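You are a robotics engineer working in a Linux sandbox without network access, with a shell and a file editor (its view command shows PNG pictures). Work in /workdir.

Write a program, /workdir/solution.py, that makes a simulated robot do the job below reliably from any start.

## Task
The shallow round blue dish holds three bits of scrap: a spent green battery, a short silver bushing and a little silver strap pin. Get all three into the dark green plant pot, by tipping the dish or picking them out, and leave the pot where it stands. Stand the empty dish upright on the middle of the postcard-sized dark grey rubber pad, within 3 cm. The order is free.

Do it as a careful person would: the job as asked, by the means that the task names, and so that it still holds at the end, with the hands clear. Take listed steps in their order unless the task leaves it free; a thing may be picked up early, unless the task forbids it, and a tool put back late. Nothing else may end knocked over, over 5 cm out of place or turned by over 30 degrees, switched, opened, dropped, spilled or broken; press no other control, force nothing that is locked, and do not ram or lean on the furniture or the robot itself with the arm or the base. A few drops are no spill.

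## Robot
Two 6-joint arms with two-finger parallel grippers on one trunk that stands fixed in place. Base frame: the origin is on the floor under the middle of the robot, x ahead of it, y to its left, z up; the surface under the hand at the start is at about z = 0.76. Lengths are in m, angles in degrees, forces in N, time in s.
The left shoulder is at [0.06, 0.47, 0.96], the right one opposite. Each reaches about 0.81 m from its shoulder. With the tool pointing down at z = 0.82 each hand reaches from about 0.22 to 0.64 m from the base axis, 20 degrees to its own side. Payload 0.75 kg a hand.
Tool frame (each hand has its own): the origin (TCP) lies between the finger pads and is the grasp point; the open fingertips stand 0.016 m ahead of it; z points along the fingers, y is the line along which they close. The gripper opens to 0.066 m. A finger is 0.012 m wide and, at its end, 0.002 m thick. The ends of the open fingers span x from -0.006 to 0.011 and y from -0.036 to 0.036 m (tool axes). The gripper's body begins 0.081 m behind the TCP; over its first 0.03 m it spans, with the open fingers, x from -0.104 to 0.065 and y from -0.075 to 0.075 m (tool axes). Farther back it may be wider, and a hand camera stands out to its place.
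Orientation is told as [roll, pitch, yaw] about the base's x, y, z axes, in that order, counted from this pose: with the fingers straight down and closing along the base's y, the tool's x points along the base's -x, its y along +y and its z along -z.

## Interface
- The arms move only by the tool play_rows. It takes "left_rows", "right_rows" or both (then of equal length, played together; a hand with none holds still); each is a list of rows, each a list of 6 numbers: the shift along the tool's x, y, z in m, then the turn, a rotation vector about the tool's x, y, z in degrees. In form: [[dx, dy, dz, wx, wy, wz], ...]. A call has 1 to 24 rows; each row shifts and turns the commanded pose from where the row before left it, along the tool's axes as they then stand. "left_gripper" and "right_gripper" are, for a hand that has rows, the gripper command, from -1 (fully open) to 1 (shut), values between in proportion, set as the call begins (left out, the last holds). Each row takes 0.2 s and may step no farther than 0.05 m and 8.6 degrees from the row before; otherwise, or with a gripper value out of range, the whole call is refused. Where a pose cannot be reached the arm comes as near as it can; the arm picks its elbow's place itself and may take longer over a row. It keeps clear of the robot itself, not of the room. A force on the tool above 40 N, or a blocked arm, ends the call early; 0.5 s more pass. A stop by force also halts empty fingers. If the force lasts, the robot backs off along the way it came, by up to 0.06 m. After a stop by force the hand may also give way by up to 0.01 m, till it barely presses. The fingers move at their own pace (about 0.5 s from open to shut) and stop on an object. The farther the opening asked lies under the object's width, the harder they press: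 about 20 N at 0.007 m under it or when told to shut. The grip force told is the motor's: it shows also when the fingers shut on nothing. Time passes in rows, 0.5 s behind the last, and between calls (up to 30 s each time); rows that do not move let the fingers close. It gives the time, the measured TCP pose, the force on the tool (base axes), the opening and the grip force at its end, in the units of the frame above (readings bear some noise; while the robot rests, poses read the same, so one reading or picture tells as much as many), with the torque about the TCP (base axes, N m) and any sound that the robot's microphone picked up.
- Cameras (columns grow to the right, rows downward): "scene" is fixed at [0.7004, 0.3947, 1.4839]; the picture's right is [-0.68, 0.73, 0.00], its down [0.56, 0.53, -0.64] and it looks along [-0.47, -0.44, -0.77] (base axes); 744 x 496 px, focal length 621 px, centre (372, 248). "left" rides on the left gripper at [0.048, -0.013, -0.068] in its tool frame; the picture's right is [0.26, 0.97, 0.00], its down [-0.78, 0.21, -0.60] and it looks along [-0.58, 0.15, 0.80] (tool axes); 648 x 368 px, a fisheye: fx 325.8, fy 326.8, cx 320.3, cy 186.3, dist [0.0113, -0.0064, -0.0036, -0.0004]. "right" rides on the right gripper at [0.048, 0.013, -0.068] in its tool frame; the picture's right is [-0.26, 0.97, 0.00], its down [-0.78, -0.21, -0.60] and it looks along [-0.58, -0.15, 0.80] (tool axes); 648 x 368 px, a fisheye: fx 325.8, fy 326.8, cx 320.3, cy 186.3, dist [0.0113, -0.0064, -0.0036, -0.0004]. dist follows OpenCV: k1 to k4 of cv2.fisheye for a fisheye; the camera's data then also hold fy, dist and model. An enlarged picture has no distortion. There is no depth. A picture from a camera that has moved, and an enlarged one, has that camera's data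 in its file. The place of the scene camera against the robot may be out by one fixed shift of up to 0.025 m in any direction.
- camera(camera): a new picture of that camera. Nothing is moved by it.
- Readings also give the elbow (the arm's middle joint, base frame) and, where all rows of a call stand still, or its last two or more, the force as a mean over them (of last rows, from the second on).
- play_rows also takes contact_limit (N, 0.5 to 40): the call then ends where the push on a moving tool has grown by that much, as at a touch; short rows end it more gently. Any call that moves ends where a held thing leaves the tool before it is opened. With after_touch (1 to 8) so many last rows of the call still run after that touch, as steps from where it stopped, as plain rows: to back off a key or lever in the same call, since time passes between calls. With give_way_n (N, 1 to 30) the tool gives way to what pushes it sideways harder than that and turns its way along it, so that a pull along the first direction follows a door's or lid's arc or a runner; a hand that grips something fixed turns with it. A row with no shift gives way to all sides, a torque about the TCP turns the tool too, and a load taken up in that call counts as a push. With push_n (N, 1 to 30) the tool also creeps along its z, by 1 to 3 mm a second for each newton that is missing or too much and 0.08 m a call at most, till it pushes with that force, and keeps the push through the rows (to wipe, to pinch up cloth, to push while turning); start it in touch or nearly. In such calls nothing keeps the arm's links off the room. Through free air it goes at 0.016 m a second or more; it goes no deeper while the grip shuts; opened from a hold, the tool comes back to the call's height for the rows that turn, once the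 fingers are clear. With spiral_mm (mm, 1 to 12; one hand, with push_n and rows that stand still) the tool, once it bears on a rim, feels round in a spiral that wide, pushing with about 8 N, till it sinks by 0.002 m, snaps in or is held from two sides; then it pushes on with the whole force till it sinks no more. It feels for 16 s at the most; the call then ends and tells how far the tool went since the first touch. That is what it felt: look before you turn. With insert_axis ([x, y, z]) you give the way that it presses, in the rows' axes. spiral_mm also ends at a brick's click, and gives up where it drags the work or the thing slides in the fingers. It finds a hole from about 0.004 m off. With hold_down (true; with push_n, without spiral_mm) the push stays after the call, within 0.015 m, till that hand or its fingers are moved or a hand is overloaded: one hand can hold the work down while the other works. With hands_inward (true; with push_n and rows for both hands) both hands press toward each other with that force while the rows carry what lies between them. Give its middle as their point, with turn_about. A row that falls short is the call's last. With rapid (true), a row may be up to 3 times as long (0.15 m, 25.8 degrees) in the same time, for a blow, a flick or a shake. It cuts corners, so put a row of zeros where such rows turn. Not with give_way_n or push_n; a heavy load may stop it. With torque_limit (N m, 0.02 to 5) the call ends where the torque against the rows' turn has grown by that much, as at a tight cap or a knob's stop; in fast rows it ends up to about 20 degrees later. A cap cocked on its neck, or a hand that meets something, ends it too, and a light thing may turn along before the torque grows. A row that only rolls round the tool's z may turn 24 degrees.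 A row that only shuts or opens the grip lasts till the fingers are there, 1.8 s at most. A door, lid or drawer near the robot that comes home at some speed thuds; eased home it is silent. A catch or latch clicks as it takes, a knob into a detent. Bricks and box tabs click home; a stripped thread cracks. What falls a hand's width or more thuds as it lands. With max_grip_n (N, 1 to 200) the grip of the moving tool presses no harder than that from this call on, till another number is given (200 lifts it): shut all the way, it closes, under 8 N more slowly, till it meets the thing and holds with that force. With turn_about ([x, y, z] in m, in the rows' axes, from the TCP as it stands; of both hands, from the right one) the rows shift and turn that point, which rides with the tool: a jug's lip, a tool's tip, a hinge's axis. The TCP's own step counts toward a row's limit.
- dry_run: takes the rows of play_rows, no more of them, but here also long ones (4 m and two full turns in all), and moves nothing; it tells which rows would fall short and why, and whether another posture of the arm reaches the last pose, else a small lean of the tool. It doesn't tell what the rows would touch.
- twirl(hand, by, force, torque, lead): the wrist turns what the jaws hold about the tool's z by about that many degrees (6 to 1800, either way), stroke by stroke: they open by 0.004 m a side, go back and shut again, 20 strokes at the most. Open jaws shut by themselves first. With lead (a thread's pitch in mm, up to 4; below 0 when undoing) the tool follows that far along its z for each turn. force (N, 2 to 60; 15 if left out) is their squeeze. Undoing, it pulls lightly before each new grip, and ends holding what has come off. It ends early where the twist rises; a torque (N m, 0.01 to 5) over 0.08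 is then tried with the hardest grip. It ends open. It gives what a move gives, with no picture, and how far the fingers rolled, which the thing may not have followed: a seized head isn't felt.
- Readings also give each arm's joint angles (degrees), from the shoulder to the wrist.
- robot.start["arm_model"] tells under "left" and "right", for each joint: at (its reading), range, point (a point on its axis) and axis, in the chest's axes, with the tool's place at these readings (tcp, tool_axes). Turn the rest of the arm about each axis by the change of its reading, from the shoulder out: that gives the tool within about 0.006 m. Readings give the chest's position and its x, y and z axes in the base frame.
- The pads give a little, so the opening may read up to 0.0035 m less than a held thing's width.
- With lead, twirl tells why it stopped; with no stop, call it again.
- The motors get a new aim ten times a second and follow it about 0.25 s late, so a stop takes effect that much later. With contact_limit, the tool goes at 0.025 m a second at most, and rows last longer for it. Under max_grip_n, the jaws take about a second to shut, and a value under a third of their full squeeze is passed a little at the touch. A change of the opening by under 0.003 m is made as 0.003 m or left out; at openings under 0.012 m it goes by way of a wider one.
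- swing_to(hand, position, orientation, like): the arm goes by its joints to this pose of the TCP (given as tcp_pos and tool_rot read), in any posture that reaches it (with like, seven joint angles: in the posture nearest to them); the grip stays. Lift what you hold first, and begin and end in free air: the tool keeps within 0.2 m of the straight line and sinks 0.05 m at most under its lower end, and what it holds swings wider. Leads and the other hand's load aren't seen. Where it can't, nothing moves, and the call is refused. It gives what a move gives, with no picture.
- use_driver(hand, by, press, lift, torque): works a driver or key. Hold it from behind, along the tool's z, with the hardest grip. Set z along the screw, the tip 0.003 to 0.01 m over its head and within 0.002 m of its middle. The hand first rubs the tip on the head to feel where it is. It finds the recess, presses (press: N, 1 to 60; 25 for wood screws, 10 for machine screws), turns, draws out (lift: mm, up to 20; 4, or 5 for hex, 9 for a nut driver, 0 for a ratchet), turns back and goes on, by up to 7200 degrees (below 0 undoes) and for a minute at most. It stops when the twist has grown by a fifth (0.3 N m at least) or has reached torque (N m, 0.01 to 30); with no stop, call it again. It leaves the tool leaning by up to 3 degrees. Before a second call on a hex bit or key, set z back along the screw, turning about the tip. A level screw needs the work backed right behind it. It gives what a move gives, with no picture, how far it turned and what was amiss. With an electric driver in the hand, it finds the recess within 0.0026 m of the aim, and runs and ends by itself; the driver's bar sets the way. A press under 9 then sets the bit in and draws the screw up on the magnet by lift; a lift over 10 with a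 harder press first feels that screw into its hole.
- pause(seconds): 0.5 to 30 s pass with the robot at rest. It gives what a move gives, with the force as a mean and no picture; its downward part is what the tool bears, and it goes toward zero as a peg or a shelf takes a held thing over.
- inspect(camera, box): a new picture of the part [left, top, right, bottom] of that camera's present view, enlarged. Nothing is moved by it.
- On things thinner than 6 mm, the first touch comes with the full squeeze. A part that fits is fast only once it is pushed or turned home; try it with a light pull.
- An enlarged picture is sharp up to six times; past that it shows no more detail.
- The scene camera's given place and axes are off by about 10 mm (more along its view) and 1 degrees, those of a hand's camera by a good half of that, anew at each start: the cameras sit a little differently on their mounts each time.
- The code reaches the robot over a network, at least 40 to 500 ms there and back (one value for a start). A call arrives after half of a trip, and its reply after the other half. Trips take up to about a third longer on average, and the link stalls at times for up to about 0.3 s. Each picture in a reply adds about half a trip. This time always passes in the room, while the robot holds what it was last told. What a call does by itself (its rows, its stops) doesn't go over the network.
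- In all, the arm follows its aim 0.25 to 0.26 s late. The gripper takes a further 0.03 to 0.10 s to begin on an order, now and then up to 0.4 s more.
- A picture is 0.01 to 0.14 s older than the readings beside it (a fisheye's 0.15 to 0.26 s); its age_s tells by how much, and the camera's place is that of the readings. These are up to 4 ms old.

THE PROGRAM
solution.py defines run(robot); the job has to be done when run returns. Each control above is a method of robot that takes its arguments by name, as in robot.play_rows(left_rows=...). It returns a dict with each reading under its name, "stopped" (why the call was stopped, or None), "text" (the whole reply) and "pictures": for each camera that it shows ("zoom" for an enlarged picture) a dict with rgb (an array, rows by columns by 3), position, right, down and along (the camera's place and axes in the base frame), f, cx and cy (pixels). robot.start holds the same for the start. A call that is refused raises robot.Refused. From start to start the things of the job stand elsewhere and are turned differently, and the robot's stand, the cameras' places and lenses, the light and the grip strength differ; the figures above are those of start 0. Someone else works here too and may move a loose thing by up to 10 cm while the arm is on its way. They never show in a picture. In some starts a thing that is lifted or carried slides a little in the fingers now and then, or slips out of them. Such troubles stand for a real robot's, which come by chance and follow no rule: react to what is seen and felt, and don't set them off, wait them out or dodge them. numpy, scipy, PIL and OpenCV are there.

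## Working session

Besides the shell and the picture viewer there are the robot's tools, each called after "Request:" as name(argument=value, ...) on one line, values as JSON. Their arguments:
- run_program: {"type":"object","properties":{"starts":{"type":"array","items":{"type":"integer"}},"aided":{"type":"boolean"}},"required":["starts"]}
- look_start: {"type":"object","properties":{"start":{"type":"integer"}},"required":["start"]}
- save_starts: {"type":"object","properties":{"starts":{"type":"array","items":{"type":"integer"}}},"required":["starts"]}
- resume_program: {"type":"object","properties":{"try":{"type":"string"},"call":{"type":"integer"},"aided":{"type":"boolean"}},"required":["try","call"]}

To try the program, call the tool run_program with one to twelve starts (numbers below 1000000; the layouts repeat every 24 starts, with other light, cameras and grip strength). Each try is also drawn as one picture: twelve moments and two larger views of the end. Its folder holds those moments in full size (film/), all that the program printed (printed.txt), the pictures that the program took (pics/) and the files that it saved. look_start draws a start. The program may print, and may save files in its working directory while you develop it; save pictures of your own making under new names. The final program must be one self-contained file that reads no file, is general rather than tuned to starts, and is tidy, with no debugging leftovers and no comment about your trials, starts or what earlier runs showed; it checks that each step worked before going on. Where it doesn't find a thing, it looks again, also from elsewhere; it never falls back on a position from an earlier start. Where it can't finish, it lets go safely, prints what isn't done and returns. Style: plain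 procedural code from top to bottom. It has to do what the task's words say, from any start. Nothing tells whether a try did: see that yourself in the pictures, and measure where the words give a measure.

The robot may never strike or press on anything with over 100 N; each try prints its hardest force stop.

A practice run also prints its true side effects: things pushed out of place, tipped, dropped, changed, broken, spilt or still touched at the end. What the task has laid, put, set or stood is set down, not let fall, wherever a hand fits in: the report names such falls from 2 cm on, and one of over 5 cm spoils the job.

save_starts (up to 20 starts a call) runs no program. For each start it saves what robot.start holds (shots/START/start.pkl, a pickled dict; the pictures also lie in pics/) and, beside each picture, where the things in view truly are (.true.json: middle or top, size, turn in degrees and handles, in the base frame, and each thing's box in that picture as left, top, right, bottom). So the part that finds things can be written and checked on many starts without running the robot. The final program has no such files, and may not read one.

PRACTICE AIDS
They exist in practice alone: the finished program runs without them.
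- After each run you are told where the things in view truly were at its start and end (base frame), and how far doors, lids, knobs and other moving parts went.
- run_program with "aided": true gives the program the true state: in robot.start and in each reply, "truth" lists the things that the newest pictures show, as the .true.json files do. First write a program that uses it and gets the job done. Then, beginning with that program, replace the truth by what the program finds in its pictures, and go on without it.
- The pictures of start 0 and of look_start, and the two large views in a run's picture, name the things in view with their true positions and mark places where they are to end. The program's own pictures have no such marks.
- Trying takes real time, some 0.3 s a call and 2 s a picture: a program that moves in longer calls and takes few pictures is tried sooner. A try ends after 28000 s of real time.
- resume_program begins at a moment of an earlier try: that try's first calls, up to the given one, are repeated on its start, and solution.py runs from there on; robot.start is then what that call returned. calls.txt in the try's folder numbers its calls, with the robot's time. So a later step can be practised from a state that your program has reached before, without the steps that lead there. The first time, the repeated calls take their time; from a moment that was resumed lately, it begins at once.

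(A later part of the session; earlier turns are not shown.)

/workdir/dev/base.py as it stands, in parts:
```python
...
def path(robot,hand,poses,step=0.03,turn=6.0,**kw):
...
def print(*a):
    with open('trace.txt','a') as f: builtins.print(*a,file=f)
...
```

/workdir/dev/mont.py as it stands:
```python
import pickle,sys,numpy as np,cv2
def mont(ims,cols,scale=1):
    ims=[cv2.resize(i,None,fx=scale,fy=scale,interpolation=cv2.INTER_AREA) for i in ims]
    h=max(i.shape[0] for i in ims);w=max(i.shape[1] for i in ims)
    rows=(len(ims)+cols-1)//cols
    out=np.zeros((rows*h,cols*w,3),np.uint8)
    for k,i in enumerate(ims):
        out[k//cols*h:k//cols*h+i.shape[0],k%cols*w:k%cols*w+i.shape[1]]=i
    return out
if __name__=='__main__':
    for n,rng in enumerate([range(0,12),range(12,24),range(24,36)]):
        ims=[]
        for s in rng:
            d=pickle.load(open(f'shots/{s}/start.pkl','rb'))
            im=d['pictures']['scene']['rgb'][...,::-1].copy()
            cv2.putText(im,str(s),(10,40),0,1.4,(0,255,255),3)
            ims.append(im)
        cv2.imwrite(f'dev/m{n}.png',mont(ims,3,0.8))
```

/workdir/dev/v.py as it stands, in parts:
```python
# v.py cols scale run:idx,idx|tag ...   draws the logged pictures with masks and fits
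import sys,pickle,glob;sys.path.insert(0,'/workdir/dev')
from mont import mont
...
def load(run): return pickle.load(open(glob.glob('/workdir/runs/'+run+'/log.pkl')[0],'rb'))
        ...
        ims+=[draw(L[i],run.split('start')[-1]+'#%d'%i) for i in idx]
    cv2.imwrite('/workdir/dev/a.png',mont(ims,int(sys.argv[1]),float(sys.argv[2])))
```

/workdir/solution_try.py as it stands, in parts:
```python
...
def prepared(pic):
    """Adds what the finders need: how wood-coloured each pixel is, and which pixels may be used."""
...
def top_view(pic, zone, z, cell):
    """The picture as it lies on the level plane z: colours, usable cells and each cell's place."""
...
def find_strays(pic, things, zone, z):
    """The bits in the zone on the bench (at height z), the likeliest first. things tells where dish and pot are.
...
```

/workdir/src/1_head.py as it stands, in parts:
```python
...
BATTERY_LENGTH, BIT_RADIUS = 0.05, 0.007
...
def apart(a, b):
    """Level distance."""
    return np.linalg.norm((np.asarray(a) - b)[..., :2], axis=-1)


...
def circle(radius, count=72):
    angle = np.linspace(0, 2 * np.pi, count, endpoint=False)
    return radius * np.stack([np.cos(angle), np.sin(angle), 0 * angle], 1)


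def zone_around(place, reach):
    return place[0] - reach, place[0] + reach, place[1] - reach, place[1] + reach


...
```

Request:
run_program(starts=[25,27,29,32], aided=true)

```text
start 25: the program ran to its end; ended at 952 s after 416 calls; force stops 0; side effects: none; picture: runs/026_start25/film.png
truly, at the start (base frame, m): aa battery middle [0.512, 0.18, 0.774], turned -90.0 degrees; plant pot middle [0.498, -0.026, 0.803], turned -157.0 degrees; tuner bushing middle [0.484, 0.164, 0.775], turned -90.0 degrees; strap pin middle [0.484, 0.196, 0.772], turned -90.0 degrees; pick dish middle [0.5, 0.18, 0.772], turned -90.0 degrees; parts pad middle [0.299, 0.034, 0.761], turned 120.0 degrees; sanding block middle [0.62, -0.03, 0.773], turned -20.0 degrees; cross screwdriver middle [0.6, -0.26, 0.775], turned -82.0 degrees
truly, at the end (base frame, m): plant pot middle [0.498, -0.028, 0.803], turned -157.0 degrees; tuner bushing middle [0.464, 0.022, 0.768], turned -141.0 degrees; pick dish middle [0.296, 0.037, 0.774], turned -149.0 degrees; parts pad middle [0.299, 0.034, 0.761], turned 120.0 degrees; guitar pick middle [0.581, 0.608, 0.761], turned 60.0 degrees; buffing cloth middle [0.653, 0.378, 0.763], its own corners [[0.546, 0.474, 0.763], [0.554, 0.278, 0.763], [0.753, 0.285, 0.763], [0.745, 0.482, 0.763]], 100% lying open
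truly, parts that move: polisher switch turns from -24 (shut) to 24 (open) degrees: -24 at the start, -24 to -24 on the way, -24 at the end; polishing wheel turns from 0 (shut) to 360 (open) degrees: 0 at the start, 0 to 0 on the way, 0 at the end; tuner button slides from 0 (shut) to 2 (open) mm: -0 at the start, -0 to -0 on the way, -0 at the end; amp volume knob turns from 0 (shut) to 300 (open) degrees: 0 at the start, 0 to 0 on the way, 0 at the end
Not done: only 2 of the 3 bits are known to be in the pot.

start 27: the program ran to its end; ended at 370 s after 166 calls; force stops 0; side effects: none; picture: runs/026_start27/film.png
truly, at the start (base frame, m): aa battery middle [0.512, 0.18, 0.774], turned -90.0 degrees; plant pot middle [0.405, -0.093, 0.803], turned 51.0 degrees; tuner bushing middle [0.484, 0.164, 0.775], turned -90.0 degrees; strap pin middle [0.484, 0.196, 0.772], turned -90.0 degrees; pick dish middle [0.5, 0.18, 0.772], turned -90.0 degrees; parts pad middle [0.316, 0.192, 0.761], turned 178.0 degrees; sanding block middle [0.62, -0.03, 0.773], turned -20.0 degrees
truly, at the end (base frame, m): aa battery middle [0.397, -0.094, 0.771], turned -81.0 degrees; plant pot middle [0.407, -0.092, 0.803], turned 51.0 degrees; pick dish middle [0.317, 0.2, 0.774], turned -130.0 degrees; parts pad middle [0.316, 0.192, 0.761], turned 178.0 degrees

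start 29: the program ran to its end; ended at 335 s after 156 calls; force stops 0; side effects: none; picture: runs/026_start29/film.png
truly, at the start (base frame, m): aa battery middle [0.462, 0.13, 0.774], turned -90.0 degrees; plant pot middle [0.42, -0.138, 0.803], turned 167.0 degrees; tuner bushing middle [0.434, 0.114, 0.775], turned -90.0 degrees; strap pin middle [0.434, 0.146, 0.772], turned -90.0 degrees; pick dish middle [0.45, 0.13, 0.772], turned -90.0 degrees; parts pad middle [0.281, 0.002, 0.761], turned 22.0 degrees; sanding block middle [0.57, -0.08, 0.773], turned -20.0 degrees; cross screwdriver middle [0.55, -0.31, 0.775], turned -82.0 degrees; flat screwdriver middle [0.605, -0.31, 0.775], turned -86.0 degrees; buffing cloth middle [0.603, 0.328, 0.763], its own corners [[0.496, 0.425, 0.763], [0.504, 0.228, 0.763], [0.703, 0.235, 0.763], [0.695, 0.432, 0.763]], 100% lying open
truly, at the end (base frame, m): aa battery middle [0.417, -0.136, 0.771], turned -87.0 degrees; plant pot middle [0.42, -0.139, 0.803], turned 167.0 degrees; strap pin middle [0.402, -0.124, 0.77], turned 46.0 degrees; pick dish middle [0.282, 0.001, 0.774], turned -109.0 degrees; parts pad middle [0.281, 0.002, 0.761], turned 22.0 degrees; cross screwdriver middle [0.55, -0.31, 0.775], turned -82.0 degrees; buffing cloth middle [0.603, 0.328, 0.763], its own corners [[0.496, 0.425, 0.763], [0.504, 0.228, 0.763], [0.703, 0.235, 0.763], [0.695, 0.432, 0.763]], 100% lying open; flat screwdriver middle [0.605, -0.31, 0.775], turned -86.0 degrees

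start 32: the program ran to its end; ended at 326 s after 161 calls; force stops 0; side effects: none; picture: runs/026_start32/film.png
truly, at the start (base frame, m): aa battery middle [0.462, 0.03, 0.774], turned -90.0 degrees; plant pot middle [0.44, -0.135, 0.803], turned -1.0 degrees; tuner bushing middle [0.434, 0.014, 0.775], turned -90.0 degrees; strap pin middle [0.434, 0.046, 0.772], turned -90.0 degrees; pick dish middle [0.45, 0.03, 0.772], turned -90.0 degrees; parts pad middle [0.305, -0.11, 0.761], turned 32.0 degrees; sanding block middle [0.57, -0.18, 0.773], turned -20.0 degrees; cross screwdriver middle [0.55, -0.41, 0.775], turned -82.0 degrees; buffing cloth middle [0.603, 0.228, 0.763], its own corners [[0.496, 0.325, 0.763], [0.504, 0.128, 0.763], [0.703, 0.135, 0.763], [0.695, 0.332, 0.763]], 100% lying open; flat screwdriver middle [0.605, -0.41, 0.775], turned -86.0 degrees; rosewood blank middle [0.67, -0.05, 0.763], turned -87.0 degrees; brass control plate middle [0.71, -0.25, 0.761], turned -70.0 degrees
truly, at the end (base frame, m): aa battery middle [0.431, -0.139, 0.771], turned -87.0 degrees; plant pot middle [0.442, -0.138, 0.803], turned -2.0 degrees; tuner bushing middle [0.453, -0.14, 0.769], turned 173.0 degrees; pick dish middle [0.306, -0.106, 0.774], turned -111.0 degrees; parts pad middle [0.305, -0.11, 0.761], turned 32.0 degrees; cross screwdriver middle [0.55, -0.41, 0.775], turned -82.0 degrees; flat screwdriver middle [0.605, -0.41, 0.775], turned -86.0 degrees
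```

```bash
cd /workdir && grep -nE "DROP|strays#|pick_from_bench|fetch_stray|plan_pick|home_in|handiest|feel_down" runs/026_start25/trace.txt | sed -n '/DROP/,$p' | cut -c1-230 | head -70
```

```text
114: 163.9 DROP 0.0089 [0.4642 0.0444 0.9158]
122: 168.9 handiest -> (0.61, 'left')
137: 186.9 strays#31 [] true [[0.471, 0.035, 0.768], [0.483, -0.033, 0.77]]
139: 186.9 handiest -> (0.37, 'left')
144: 199.4 strays#34 [(array([0.47 , 0.045, 0.757]), array([0., 0.]))] true [[0.471, 0.035, 0.768]]
147: 199.4 strays#36 [] true [[0.496, -0.033, 0.771], [0.471, 0.035, 0.768], [0.483, -0.033, 0.77]]
151: 199.4 handiest -> (2.36, 'left')
156: 204.2 strays#39 [(array([0.47 , 0.045, 0.757]), array([0., 0.]))] true [[0.471, 0.035, 0.768]]
157: 204.2 plan_pick 1.77 [0.94 0.34 0.  ] [ 0.07 -0.2  -0.98]
163: 216.3 strays#42 [(array([0.472, 0.04 , 0.757]), array([-4.,  5.]))] true [[0.471, 0.035, 0.768]]
167: 218.3 strays#45 [(array([0.473, 0.038, 0.757]), array([-5.,  6.]))] true [[0.471, 0.035, 0.768]]
168: 218.3 home_in -> [0.4728 0.0378 0.7568]
176: 228.3 feel_down -> None
180: 230.3 strays#48 [(array([0.468, 0.045, 0.761]), array([1., 1.]))] true [[0.471, 0.035, 0.768]]
184: 232.2 strays#51 [(array([0.467, 0.046, 0.761]), array([-1., -1.]))] true [[0.471, 0.035, 0.768]]
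185: 232.2 home_in -> [0.4675 0.046  0.7606]
188: 236.7 pick_from_bench -> False
192: 242.0 handiest -> (0.3, 'left')
198: 253.9 strays#54 [(array([0.47 , 0.042, 0.757]), array([-0., -0.]))] true [[0.471, 0.03, 0.768]]
201: 253.9 strays#56 [] true [[0.496, -0.033, 0.771], [0.471, 0.03, 0.768], [0.483, -0.033, 0.77]]
205: 253.9 handiest -> (2.87, 'left')
210: 259.1 strays#59 [(array([0.471, 0.04 , 0.757]), array([-0., -0.]))] true [[0.471, 0.03, 0.768]]
211: 259.1 plan_pick 2.48 [0.94 0.34 0.  ] [ 0.11 -0.29 -0.95]
217: 271.4 strays#62 [(array([0.477, 0.025, 0.757]), array([-0.,  0.])), (array([0.468, 0.039, 0.757]), array([-0., -0.]))] true [[0.471, 0.03, 0.768]]
218: 271.4 home_in -> [0.4683 0.039  0.7568]
226: 281.5 feel_down -> None
230: 283.4 strays#65 [(array([0.477, 0.028, 0.76 ]), array([0., 0.])), (array([0.467, 0.041, 0.76 ]), array([1., 1.]))] true [[0.471, 0.03, 0.768]]
231: 283.4 home_in -> [0.4668 0.0414 0.7602]
234: 288.0 pick_from_bench -> False
238: 293.0 handiest -> (0.35, 'left')
244: 305.1 strays#68 [(array([0.469, 0.034, 0.757]), array([-0., -0.]))] true [[0.469, 0.027, 0.768]]
247: 305.1 strays#70 [] true [[0.496, -0.033, 0.771], [0.469, 0.027, 0.768], [0.483, -0.033, 0.77]]
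251: 305.1 handiest -> (4.11, 'left')
256: 310.4 strays#73 [(array([0.469, 0.037, 0.757]), array([0., 0.]))] true [[0.469, 0.027, 0.768]]
257: 310.4 plan_pick 2.84 [0.94 0.34 0.  ] [ 0.11 -0.29 -0.95]
263: 323.6 strays#76 [(array([0.466, 0.036, 0.757]), array([-1., -1.]))] true [[0.469, 0.027, 0.768]]
264: 323.6 home_in -> [0.4661 0.0357 0.7568]
272: 333.7 feel_down -> None
276: 335.6 strays#79 [(array([0.475, 0.024, 0.76 ]), array([0., 0.])), (array([0.465, 0.038, 0.76 ]), array([0., 0.]))] true [[0.469, 0.027, 0.768]]
277: 335.6 home_in -> [0.465  0.0383 0.7599]
280: 340.2 pick_from_bench -> False
284: 345.1 handiest -> (0.33, 'left')
290: 356.6 strays#82 [(array([0.464, 0.028, 0.757]), array([0., 0.]))] true [[0.464, 0.022, 0.768]]
293: 356.6 strays#84 [] true [[0.464, 0.022, 0.768], [0.483, -0.033, 0.77]]
295: 356.6 handiest -> (0.22, 'left')
301: 363.9 strays#87 [(array([0.466, 0.035, 0.757]), array([-1.,  2.]))] true [[0.464, 0.022, 0.768]]
304: 363.9 strays#89 [] true [[0.464, 0.022, 0.768], [0.483, -0.033, 0.77]]
308: 374.6 handiest -> (0.37, 'right')
314: 385.9 strays#92 [] true [[0.464, 0.022, 0.768]]
316: 385.9 handiest -> (0.75, 'right')
323: 393.5 strays#95 [] true [[0.464, 0.022, 0.768]]
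325: 393.5 handiest -> (0.21, 'right')
332: 400.7 strays#98 [] true [[0.464, 0.022, 0.768]]
336: 412.6 handiest -> (0.39, 'left')
341: 422.3 strays#101 [(array([0.449, 0.008, 0.757]), array([0., 0.]))] true [[0.464, 0.022, 0.768]]
344: 422.3 strays#103 [] true [[0.496, -0.033, 0.771], [0.464, 0.022, 0.768], [0.483, -0.033, 0.77]]
348: 422.3 handiest -> (4.99, 'left')
354: 431.4 strays#106 [(array([0.46 , 0.028, 0.757]), array([-0., -0.]))] true [[0.464, 0.022, 0.768]]
355: 431.4 plan_pick 3.67 [0.87 0.5  0.  ] [ 0.2  -0.35 -0.91]
361: 445.3 strays#109 [(array([0.473, 0.019, 0.757]), array([0., 0.]))] true [[0.464, 0.022, 0.768]]
365: 447.6 strays#112 [(array([0.472, 0.019, 0.757]), array([-0.,  0.])), (array([0.461, 0.031, 0.757]), array([0., 0.]))] true [[0.464, 0.022, 0.768]]
366: 447.6 home_in -> [0.4722 0.0189 0.7568]
374: 457.8 feel_down -> None
378: 459.7 strays#115 [(array([0.46 , 0.033, 0.759]), array([0., 0.]))] true [[0.464, 0.022, 0.768]]
382: 462.1 strays#118 [(array([0.459, 0.035, 0.759]), array([-0., -0.]))] true [[0.464, 0.022, 0.768]]
383: 462.1 home_in -> [0.4586 0.0349 0.7594]
386: 466.6 pick_from_bench -> False
390: 471.6 handiest -> (0.29, 'left')
396: 482.6 strays#121 [(array([ 0.66 , -0.129,  0.757]), array([0., 0.]))] true []
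399: 482.6 strays#123 [] true [[0.496, -0.033, 0.771], [0.483, -0.033, 0.77]]
```

```bash
cd /workdir && cat > dev/t_st.py <<'EOF'
import sys;sys.path.insert(0,'/workdir/dev')
from v import *
L=load(sys.argv[1]);ims=[]
for i in map(int,sys.argv[2].split(',')):
    e=L[i];pic=prepared(e['pic']);c=e['found'][0]['place']
    rgb,us,pl=top_view({**pic,'usable':e['usable'].astype(np.float32)},zone_around(c,0.035),c[2]+BIT_RADIUS,0.0002)
    im=(255*(rgb[...,::-1]/255.)**0.7*(0.6+0.4*us[...,None])).astype(np.uint8).copy()
    for b in e['found']:
        u=((b['place']-pl[0,0])/0.0002).astype(int);cv2.circle(im,(u[1],u[0]),4,(0,255,0),-1)
    cv2.putText(im,str(i),(5,22),0,0.7,(0,255,255),2);ims.append(im[:349,:349])
cv2.imwrite('dev/a.png',mont(ims,4))
EOF
python dev/t_st.py 026_start25 39,42,45,48,51,62,65,76,79,109,115,118; sed -n 157,189p runs/026_start25/trace.txt | grep -vE "see#" | cut -c1-170
```

```text
 204.2 plan_pick 1.77 [0.94 0.34 0.  ] [ 0.07 -0.2  -0.98]
 206.8   grip 0.025 -> 0.0254 drift [ 0.2 -0.2  0.1]
 213.7   go l [0.463 0.065 0.857] err [ 0.3 -0.3  1.9] deg [-0.2 -0.2  0.3] q [-43.  52.  52.  -6.  64.  28.] st 0.544 F [3.8, -5.0, 6.7] w 0.0254 
 216.3   go l [0.466 0.055 0.807] err [ 0.7  1.2 -1.6] deg [-0.   0.   0.2] q [-44.  58.  52.  -6.  59.  29.] st 0.545 F [-16.4, 15.9, 2.0] w 0.0254 
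 216.3 strays#42 [(array([0.472, 0.04 , 0.757]), array([-4.,  5.]))] true [[0.471, 0.035, 0.768]]
 218.3   go l [0.468 0.05  0.807] err [ 0.1  1.5 -1.7] deg [0.2 0.2 0.2] q [-44.  60.  49.  -6.  61.  28.] st 0.551 F [-19.0, 18.2, 0.7] w 0.0254 
 218.3 strays#45 [(array([0.473, 0.038, 0.757]), array([-5.,  6.]))] true [[0.471, 0.035, 0.768]]
 218.3 home_in -> [0.4728 0.0378 0.7568]
 221.4   go l [0.472 0.041 0.772] err [ 0.5 -1.2  0.1] deg [ 0.  -0.1 -0.2] q [-45.  65.  46.  -6.  58.  28.] st 0.558 F [-12.8, 14.4, 4.0] w 0.0254 
 222.6   go l [0.472 0.04  0.769] err [-0.1 -0.1 -0.7] deg [ 0.1  0.1 -0. ] q [-45.  65.  46.  -6.  58.  28.] st 0.558 F [-19.3, 19.2, 4.0] w 0.0254 
 223.8   go l [0.472 0.04  0.766] err [-0.3 -0.8 -0.8] deg [-0.4 -0.1  0.1] q [-45.  65.  46.  -6.  57.  28.] st 0.557 F [5.6, -6.1, 4.8] w 0.0254 
 224.9   go l [0.472 0.04  0.763] err [-1.4  0.  -1.1] deg [ 0.1  0.3 -0.3] q [-45.  66.  46.  -6.  58.  29.] st 0.558 F [-19.5, 18.8, 2.8] w 0.0254 
 226.1   go l [0.472 0.04  0.76 ] err [ 0.5 -0.4  1.8] deg [ 0.  -0.3 -0.3] q [-45.  66.  46.  -6.  57.  29.] st 0.558 F [8.6, -7.2, 7.8] w 0.0254 
 227.2   go l [0.472 0.04  0.757] err [ 0.5 -0.4  4.8] deg [ 0.  -0.3 -0.2] q [-45.  66.  46.  -6.  57.  29.] st 0.558 F [-3.0, 5.6, 9.2] w 0.0254 
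 228.3   go l [0.472 0.04  0.754] err [ 0.6 -0.4  7.8] deg [ 0.  -0.3 -0.3] q [-45.  66.  46.  -6.  57.  29.] st 0.558 F [-11.5, 13.0, 11.4] w 0.0257 
 228.3 feel_down -> None
 230.3   go l [0.471 0.044 0.791] err [-0.6 -1.7 -0.5] deg [ 0.  -0.1 -0.3] q [-44.  62.  47.  -6.  60.  28.] st 0.556 F [19.8, -20.0, -6.8] w 0.0254 
 230.3 strays#48 [(array([0.468, 0.045, 0.761]), array([1., 1.]))] true [[0.471, 0.035, 0.768]]
 232.2   go l [0.466 0.051 0.791] err [ 0.3 -0.6  0.4] deg [-0.1 -0.1 -0.2] q [-44.  60.  51.  -6.  58.  29.] st 0.547 F [21.1, -20.3, -5.2] w 0.0254 
 232.2 strays#51 [(array([0.467, 0.046, 0.761]), array([-1., -1.]))] true [[0.471, 0.035, 0.768]]
 232.2 home_in -> [0.4675 0.046  0.7606]
 235.1   go l [0.467 0.046 0.763] err [0.3 0.9 0.3] deg [-0.   0.  -0.1] q [-44.  64.  50.  -6.  56.  29.] st 0.550 F [-9.9, 9.4, 4.6] w 0.0254 
 236.7   grip 0.0 -> 0.0 drift [-0.5 -0.1 -1.6]
 236.7 pick_from_bench -> False
 239.1   grip 0.025 -> 0.0248 drift [ 0.1 -0.3  0. ]
```

View /workdir/dev/a.png

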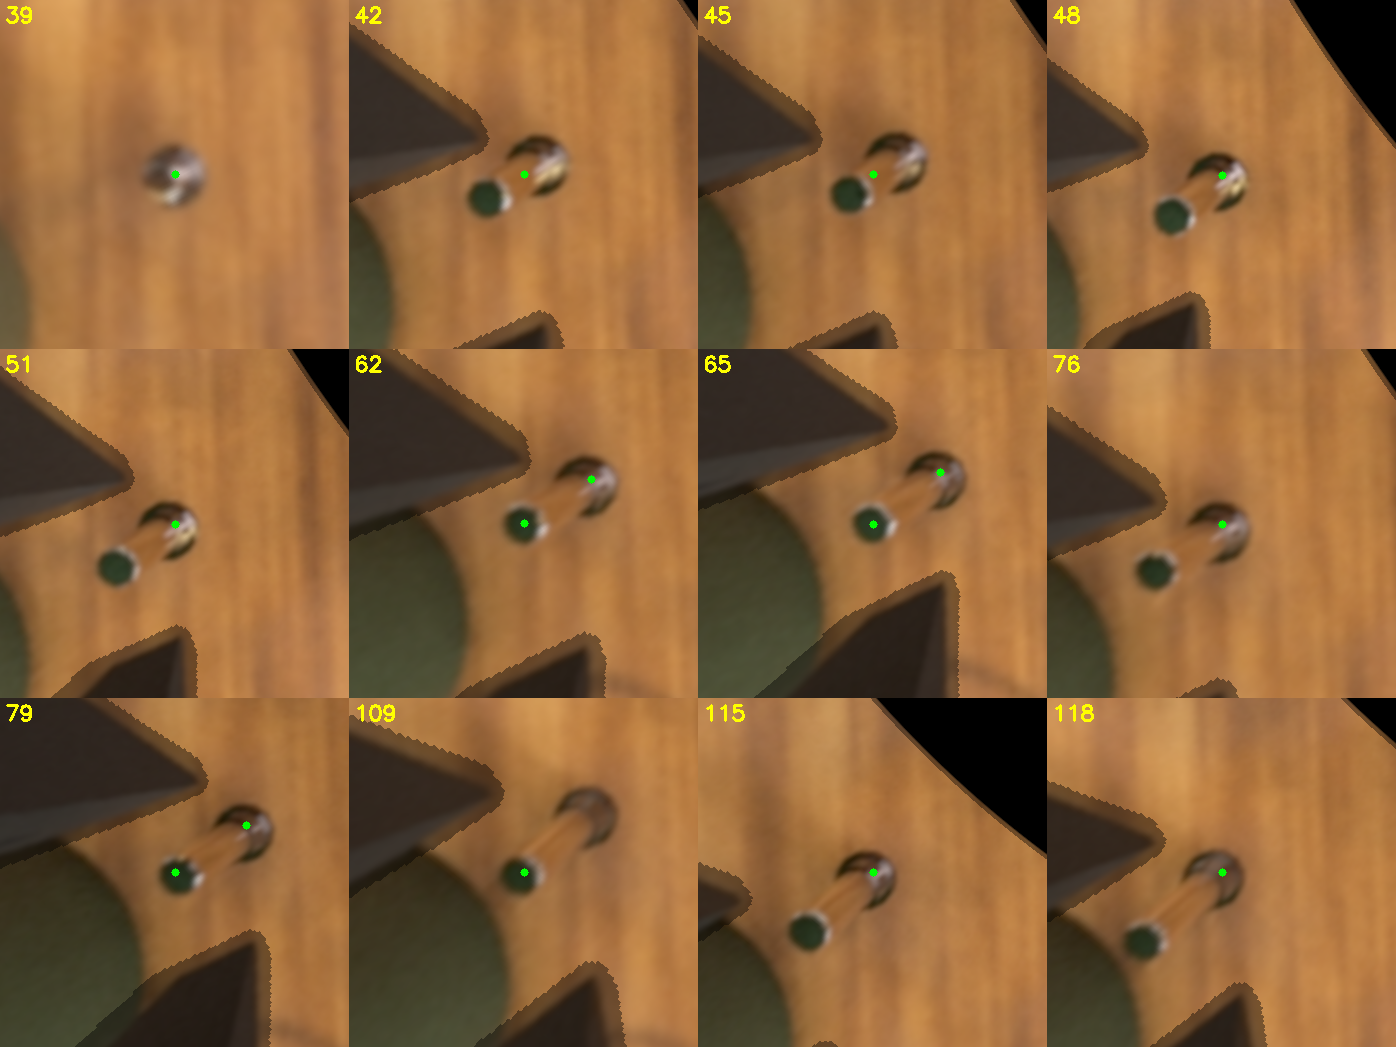

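```bash
cd /workdir && cat > dev/t_merge.py <<'EOF'
import sys;sys.path.insert(0,'/workdir/dev')
import v as V
from v import *
from multiprocessing import Pool
_fb=V.find_bits;C=[]
def fb(pic,spot,radius,least):
    g=[];_g=V.glitter
    def gl(a,b):
        r=_g(a,b);g.append(float(r[1].max()));return r
    V.glitter=gl;r=_fb(pic,spot,radius,least);V.glitter=_g;C.append((spot,r,g));return r
V.find_bits=fb
def one(f):
    L=pickle.load(open(f,'rb'));out=[]
    for i,e in enumerate(L):
        if e['tag']!='stray' or 'tip' not in e['pic'] or not e['found'] or 'things' not in e: continue
        T=[t for t in e['truth'] or [] if t['name'] in('tuner bushing','strap pin') and apart(t['centre'],e['found'][0]['place'])<0.025]
        if not T or e['pic']['tip'][2]>0.83: continue
        pic={**prepared(e['pic']),'usable':e['usable'].astype(np.float32)};C.clear()
        r=V.find_strays(pic,e['things'],e['zone'],e['z'])
        if not r: continue
        spot,bits,g=C[0];t=np.array(T[0]['centre'])
        near=[(b,s) for b,s in zip(bits,g) if apart(b['place'],r[0]['place'])<0.022]
        m=np.mean([b['place'] for b,_ in near],0) if near else r[0]['place']
        out.append('%s %3d %-13s z%.3f err %4.1f merged %4.1f'%(f.split('/')[-2],i,T[0]['name'],t[2],apart(r[0]['place'],t)*1e3,apart(m,t)*1e3)+' '+' '.join('%.0fmm/%.2f'%(apart(b['place'],r[0]['place'])*1e3,s) for b,s in zip(bits,g)))
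    return out
if __name__=='__main__':
    with Pool(2) as P: print('\n'.join(sum(P.map(one,sorted(glob.glob('/workdir/runs/01[4-7]*/log.pkl')+glob.glob('/workdir/runs/026*/log.pkl'))),[])))
EOF
OMP_NUM_THREADS=1 python dev/t_merge.py
```

```text
014_start24  36 strap pin     z0.765 err  4.3 merged  4.3 0mm/0.50
014_start24  39 strap pin     z0.765 err  4.5 merged  4.5 0mm/0.40
014_start24  42 strap pin     z0.765 err  2.2 merged  2.2 0mm/0.41
014_start24  45 strap pin     z0.765 err  1.7 merged  1.7 0mm/0.49
014_start26 113 tuner bushing z0.765 err  4.3 merged  4.3 0mm/0.35
014_start26 116 tuner bushing z0.765 err  5.7 merged  5.7 0mm/0.41
014_start26 119 tuner bushing z0.765 err  3.0 merged  8.2 0mm/0.33 16mm/0.05
014_start26 122 tuner bushing z0.765 err  3.3 merged  4.5 0mm/0.29 15mm/0.04
014_start28  45 tuner bushing z0.768 err  2.4 merged  2.4 0mm/0.24
014_start28  48 tuner bushing z0.768 err  0.5 merged  6.5 9mm/0.16 15mm/0.13
014_start28  51 tuner bushing z0.768 err 11.2 merged  4.9 0mm/0.17 17mm/0.14
014_start28  54 tuner bushing z0.768 err  4.0 merged  4.0 0mm/0.17
014_start28  57 tuner bushing z0.768 err  4.9 merged  4.7 17mm/0.16 0mm/0.07 12mm/0.04
014_start28  60 tuner bushing z0.768 err  1.7 merged  1.7 0mm/0.24
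014_start28 120 tuner bushing z0.768 err 19.2 merged 12.9 0mm/0.36 13mm/0.05
014_start28 123 tuner bushing z0.768 err 18.5 merged 15.2 0mm/0.40 18mm/0.08
014_start28 126 tuner bushing z0.768 err  8.5 merged  8.5 0mm/0.32
014_start28 129 tuner bushing z0.768 err 14.3 merged 10.6 0mm/0.37 18mm/0.08
014_start28 132 tuner bushing z0.768 err  9.4 merged  9.4 0mm/0.28
014_start28 135 tuner bushing z0.768 err  8.4 merged  8.4 0mm/0.22
014_start32  63 tuner bushing z0.768 err 18.6 merged 24.0 0mm/0.32 20mm/0.12
014_start32 116 tuner bushing z0.768 err  2.0 merged  2.0 0mm/0.68
014_start32 119 tuner bushing z0.768 err  1.8 merged  1.8 0mm/0.60
014_start32 122 tuner bushing z0.768 err  1.6 merged  1.6 0mm/0.64
014_start32 125 tuner bushing z0.768 err  1.0 merged  1.0 0mm/0.63
014_start32 128 tuner bushing z0.768 err  0.8 merged  0.8 0mm/0.64
014_start32 131 tuner bushing z0.768 err  1.1 merged  1.1 0mm/0.67
014_start32 134 tuner bushing z0.768 err  0.8 merged  0.8 0mm/0.51
014_start33  40 tuner bushing z0.765 err  2.8 merged  2.8 0mm/0.30
014_start33  43 tuner bushing z0.765 err  2.3 merged  6.3 0mm/0.36 11mm/0.05
014_start33  46 tuner bushing z0.765 err  2.2 merged  2.2 0mm/0.28
014_start33  58 tuner bushing z0.765 err  4.9 merged  4.9 0mm/0.38
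014_start33  61 tuner bushing z0.765 err  4.5 merged  4.5 0mm/0.39
014_start33  64 tuner bushing z0.765 err  4.5 merged  4.5 0mm/0.41
015_start25  50 tuner bushing z0.765 err  2.3 merged  5.4 0mm/0.39 14mm/0.08
015_start25  53 tuner bushing z0.765 err  2.0 merged  5.8 0mm/0.32 14mm/0.07
015_start25  56 tuner bushing z0.765 err 11.1 merged  6.1 0mm/0.33 12mm/0.05
015_start25  59 tuner bushing z0.765 err 11.6 merged  6.7 0mm/0.32 12mm/0.07
015_start26  35 tuner bushing z0.765 err  8.0 merged  0.6 0mm/0.37 16mm/0.28
015_start26  38 tuner bushing z0.765 err  7.8 merged  0.5 0mm/0.45 15mm/0.26
015_start26  41 tuner bushing z0.765 err  5.2 merged  2.8 0mm/0.51 16mm/0.23
015_start27  37 tuner bushing z0.765 err  4.7 merged  2.8 0mm/0.45 15mm/0.25 11mm/0.05
015_start27  40 tuner bushing z0.765 err  3.6 merged  9.2 0mm/0.40 15mm/0.20
015_start28  42 tuner bushing z0.765 err 17.1 merged 10.4 14mm/0.30 0mm/0.10 41mm/0.04
015_start28  45 tuner bushing z0.765 err 16.4 merged 10.1 13mm/0.33 0mm/0.10 40mm/0.06
015_start28  48 tuner bushing z0.765 err 11.4 merged  8.7 9mm/0.36 11mm/0.11 38mm/0.07
015_start28  51 tuner bushing z0.765 err 16.6 merged  8.8 16mm/0.31 0mm/0.12 34mm/0.06
015_start28  54 tuner bushing z0.765 err  9.6 merged  9.0 7mm/0.34 12mm/0.09 37mm/0.08
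015_start28  57 tuner bushing z0.765 err 15.7 merged  9.1 14mm/0.31 0mm/0.10 40mm/0.06
015_start29  41 strap pin     z0.766 err  4.9 merged  4.9 0mm/0.52 35mm/0.10
015_start29  44 strap pin     z0.766 err  4.8 merged  4.8 0mm/0.52 35mm/0.13
026_start25  42 tuner bushing z0.768 err  4.9 merged  3.6 0mm/0.47 11mm/0.12
026_start25  45 tuner bushing z0.768 err  3.3 merged  7.5 0mm/0.49 11mm/0.09
026_start25  48 tuner bushing z0.768 err 10.4 merged 10.4 0mm/0.43
026_start25  51 tuner bushing z0.768 err 11.6 merged  6.7 0mm/0.40 12mm/0.12
026_start25  62 tuner bushing z0.768 err  7.6 merged  2.8 0mm/0.43 16mm/0.35
026_start25  65 tuner bushing z0.768 err  6.5 merged  4.7 17mm/0.45 0mm/0.36
026_start25  76 tuner bushing z0.768 err  9.1 merged  2.7 16mm/0.39 0mm/0.35
026_start25  79 tuner bushing z0.768 err  6.3 merged  4.1 17mm/0.44 0mm/0.43
026_start25 109 tuner bushing z0.768 err  9.3 merged  4.2 0mm/0.36 19mm/0.35
026_start25 112 tuner bushing z0.768 err  8.8 merged  3.9 0mm/0.44 17mm/0.36
026_start25 115 tuner bushing z0.768 err 12.1 merged 12.1 0mm/0.38
026_start25 118 tuner bushing z0.768 err 14.0 merged 14.0 0mm/0.34
026_start27  42 tuner bushing z0.765 err  2.9 merged  2.9 0mm/0.31
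026_start27  45 tuner bushing z0.765 err  2.5 merged  2.5 0mm/0.26
026_start27  48 tuner bushing z0.765 err  2.5 merged  2.5 0mm/0.32
026_start29  37 strap pin     z0.766 err  3.5 merged  3.5 0mm/0.54 29mm/0.09
026_start29  40 strap pin     z0.766 err  4.4 merged  4.4 0mm/0.48 29mm/0.09
026_start32  37 tuner bushing z0.765 err  4.2 merged  3.2 0mm/0.26 15mm/0.05 34mm/0.04
026_start32  40 tuner bushing z0.765 err  5.5 merged  1.9 0mm/0.24 13mm/0.12
026_start32  43 tuner bushing z0.765 err  2.9 merged  6.4 0mm/0.29 18mm/0.16
```

```bash
cd /workdir && ls && ls src dev && cat build.sh && wc -l src/*.py
```

```text
build.sh
dev
pics
runs
shots
solution.py
solution_try.py
solution_v018.py
solution_v020.py
solution_v025.py
solution_v026.py
src
src_bak14
start0
dev:
a.png
a.sh
b.png
base.py
c.png
c1.py
c2.py
chk.py
d.png
f1.py
f2.py
h_drop.py
h_mix.py
h_pot.py
h_tmp.py
hook.py
j1.py
j2.py
j3.py
k1.py
lm.py
m0.png
m1.png
m2.png
m2.py
mk_views.py
mont.py
mv.py
own.pkl
pics.py
pm.py
s.sh
src_before_inside
t_bits.py
t_body.py
t_clutter.py
t_cmp.py
t_dbg.py
t_diff.py
t_gate.py
t_gl.py
t_merge.py
t_one.py
t_own.py
t_plan.py
t_pots.py
t_round.py
t_scene.py
t_size.py
t_speck.py
t_st.py
t_tilt.py
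tv.py
v.py
views.pkl
vis.py

src:
1_head.py
2_vision.py
3_bits.py
4_motion.py
5_job.py
#!/bin/bash
# build.sh [dev [True]]
cd /workdir
cat src/*.py > solution.py
if [ "$1" = dev ]; then echo "TRUE_BITS = ${2:-False}" >> solution.py; cat dev/hook.py $3 >> solution.py; fi
python -c "import ast;ast.parse(open('solution.py').read())" && wc -l solution.py
  114 src/1_head.py
  260 src/2_vision.py
  108 src/3_bits.py
  195 src/4_motion.py
  482 src/5_job.py
 1159 total
```

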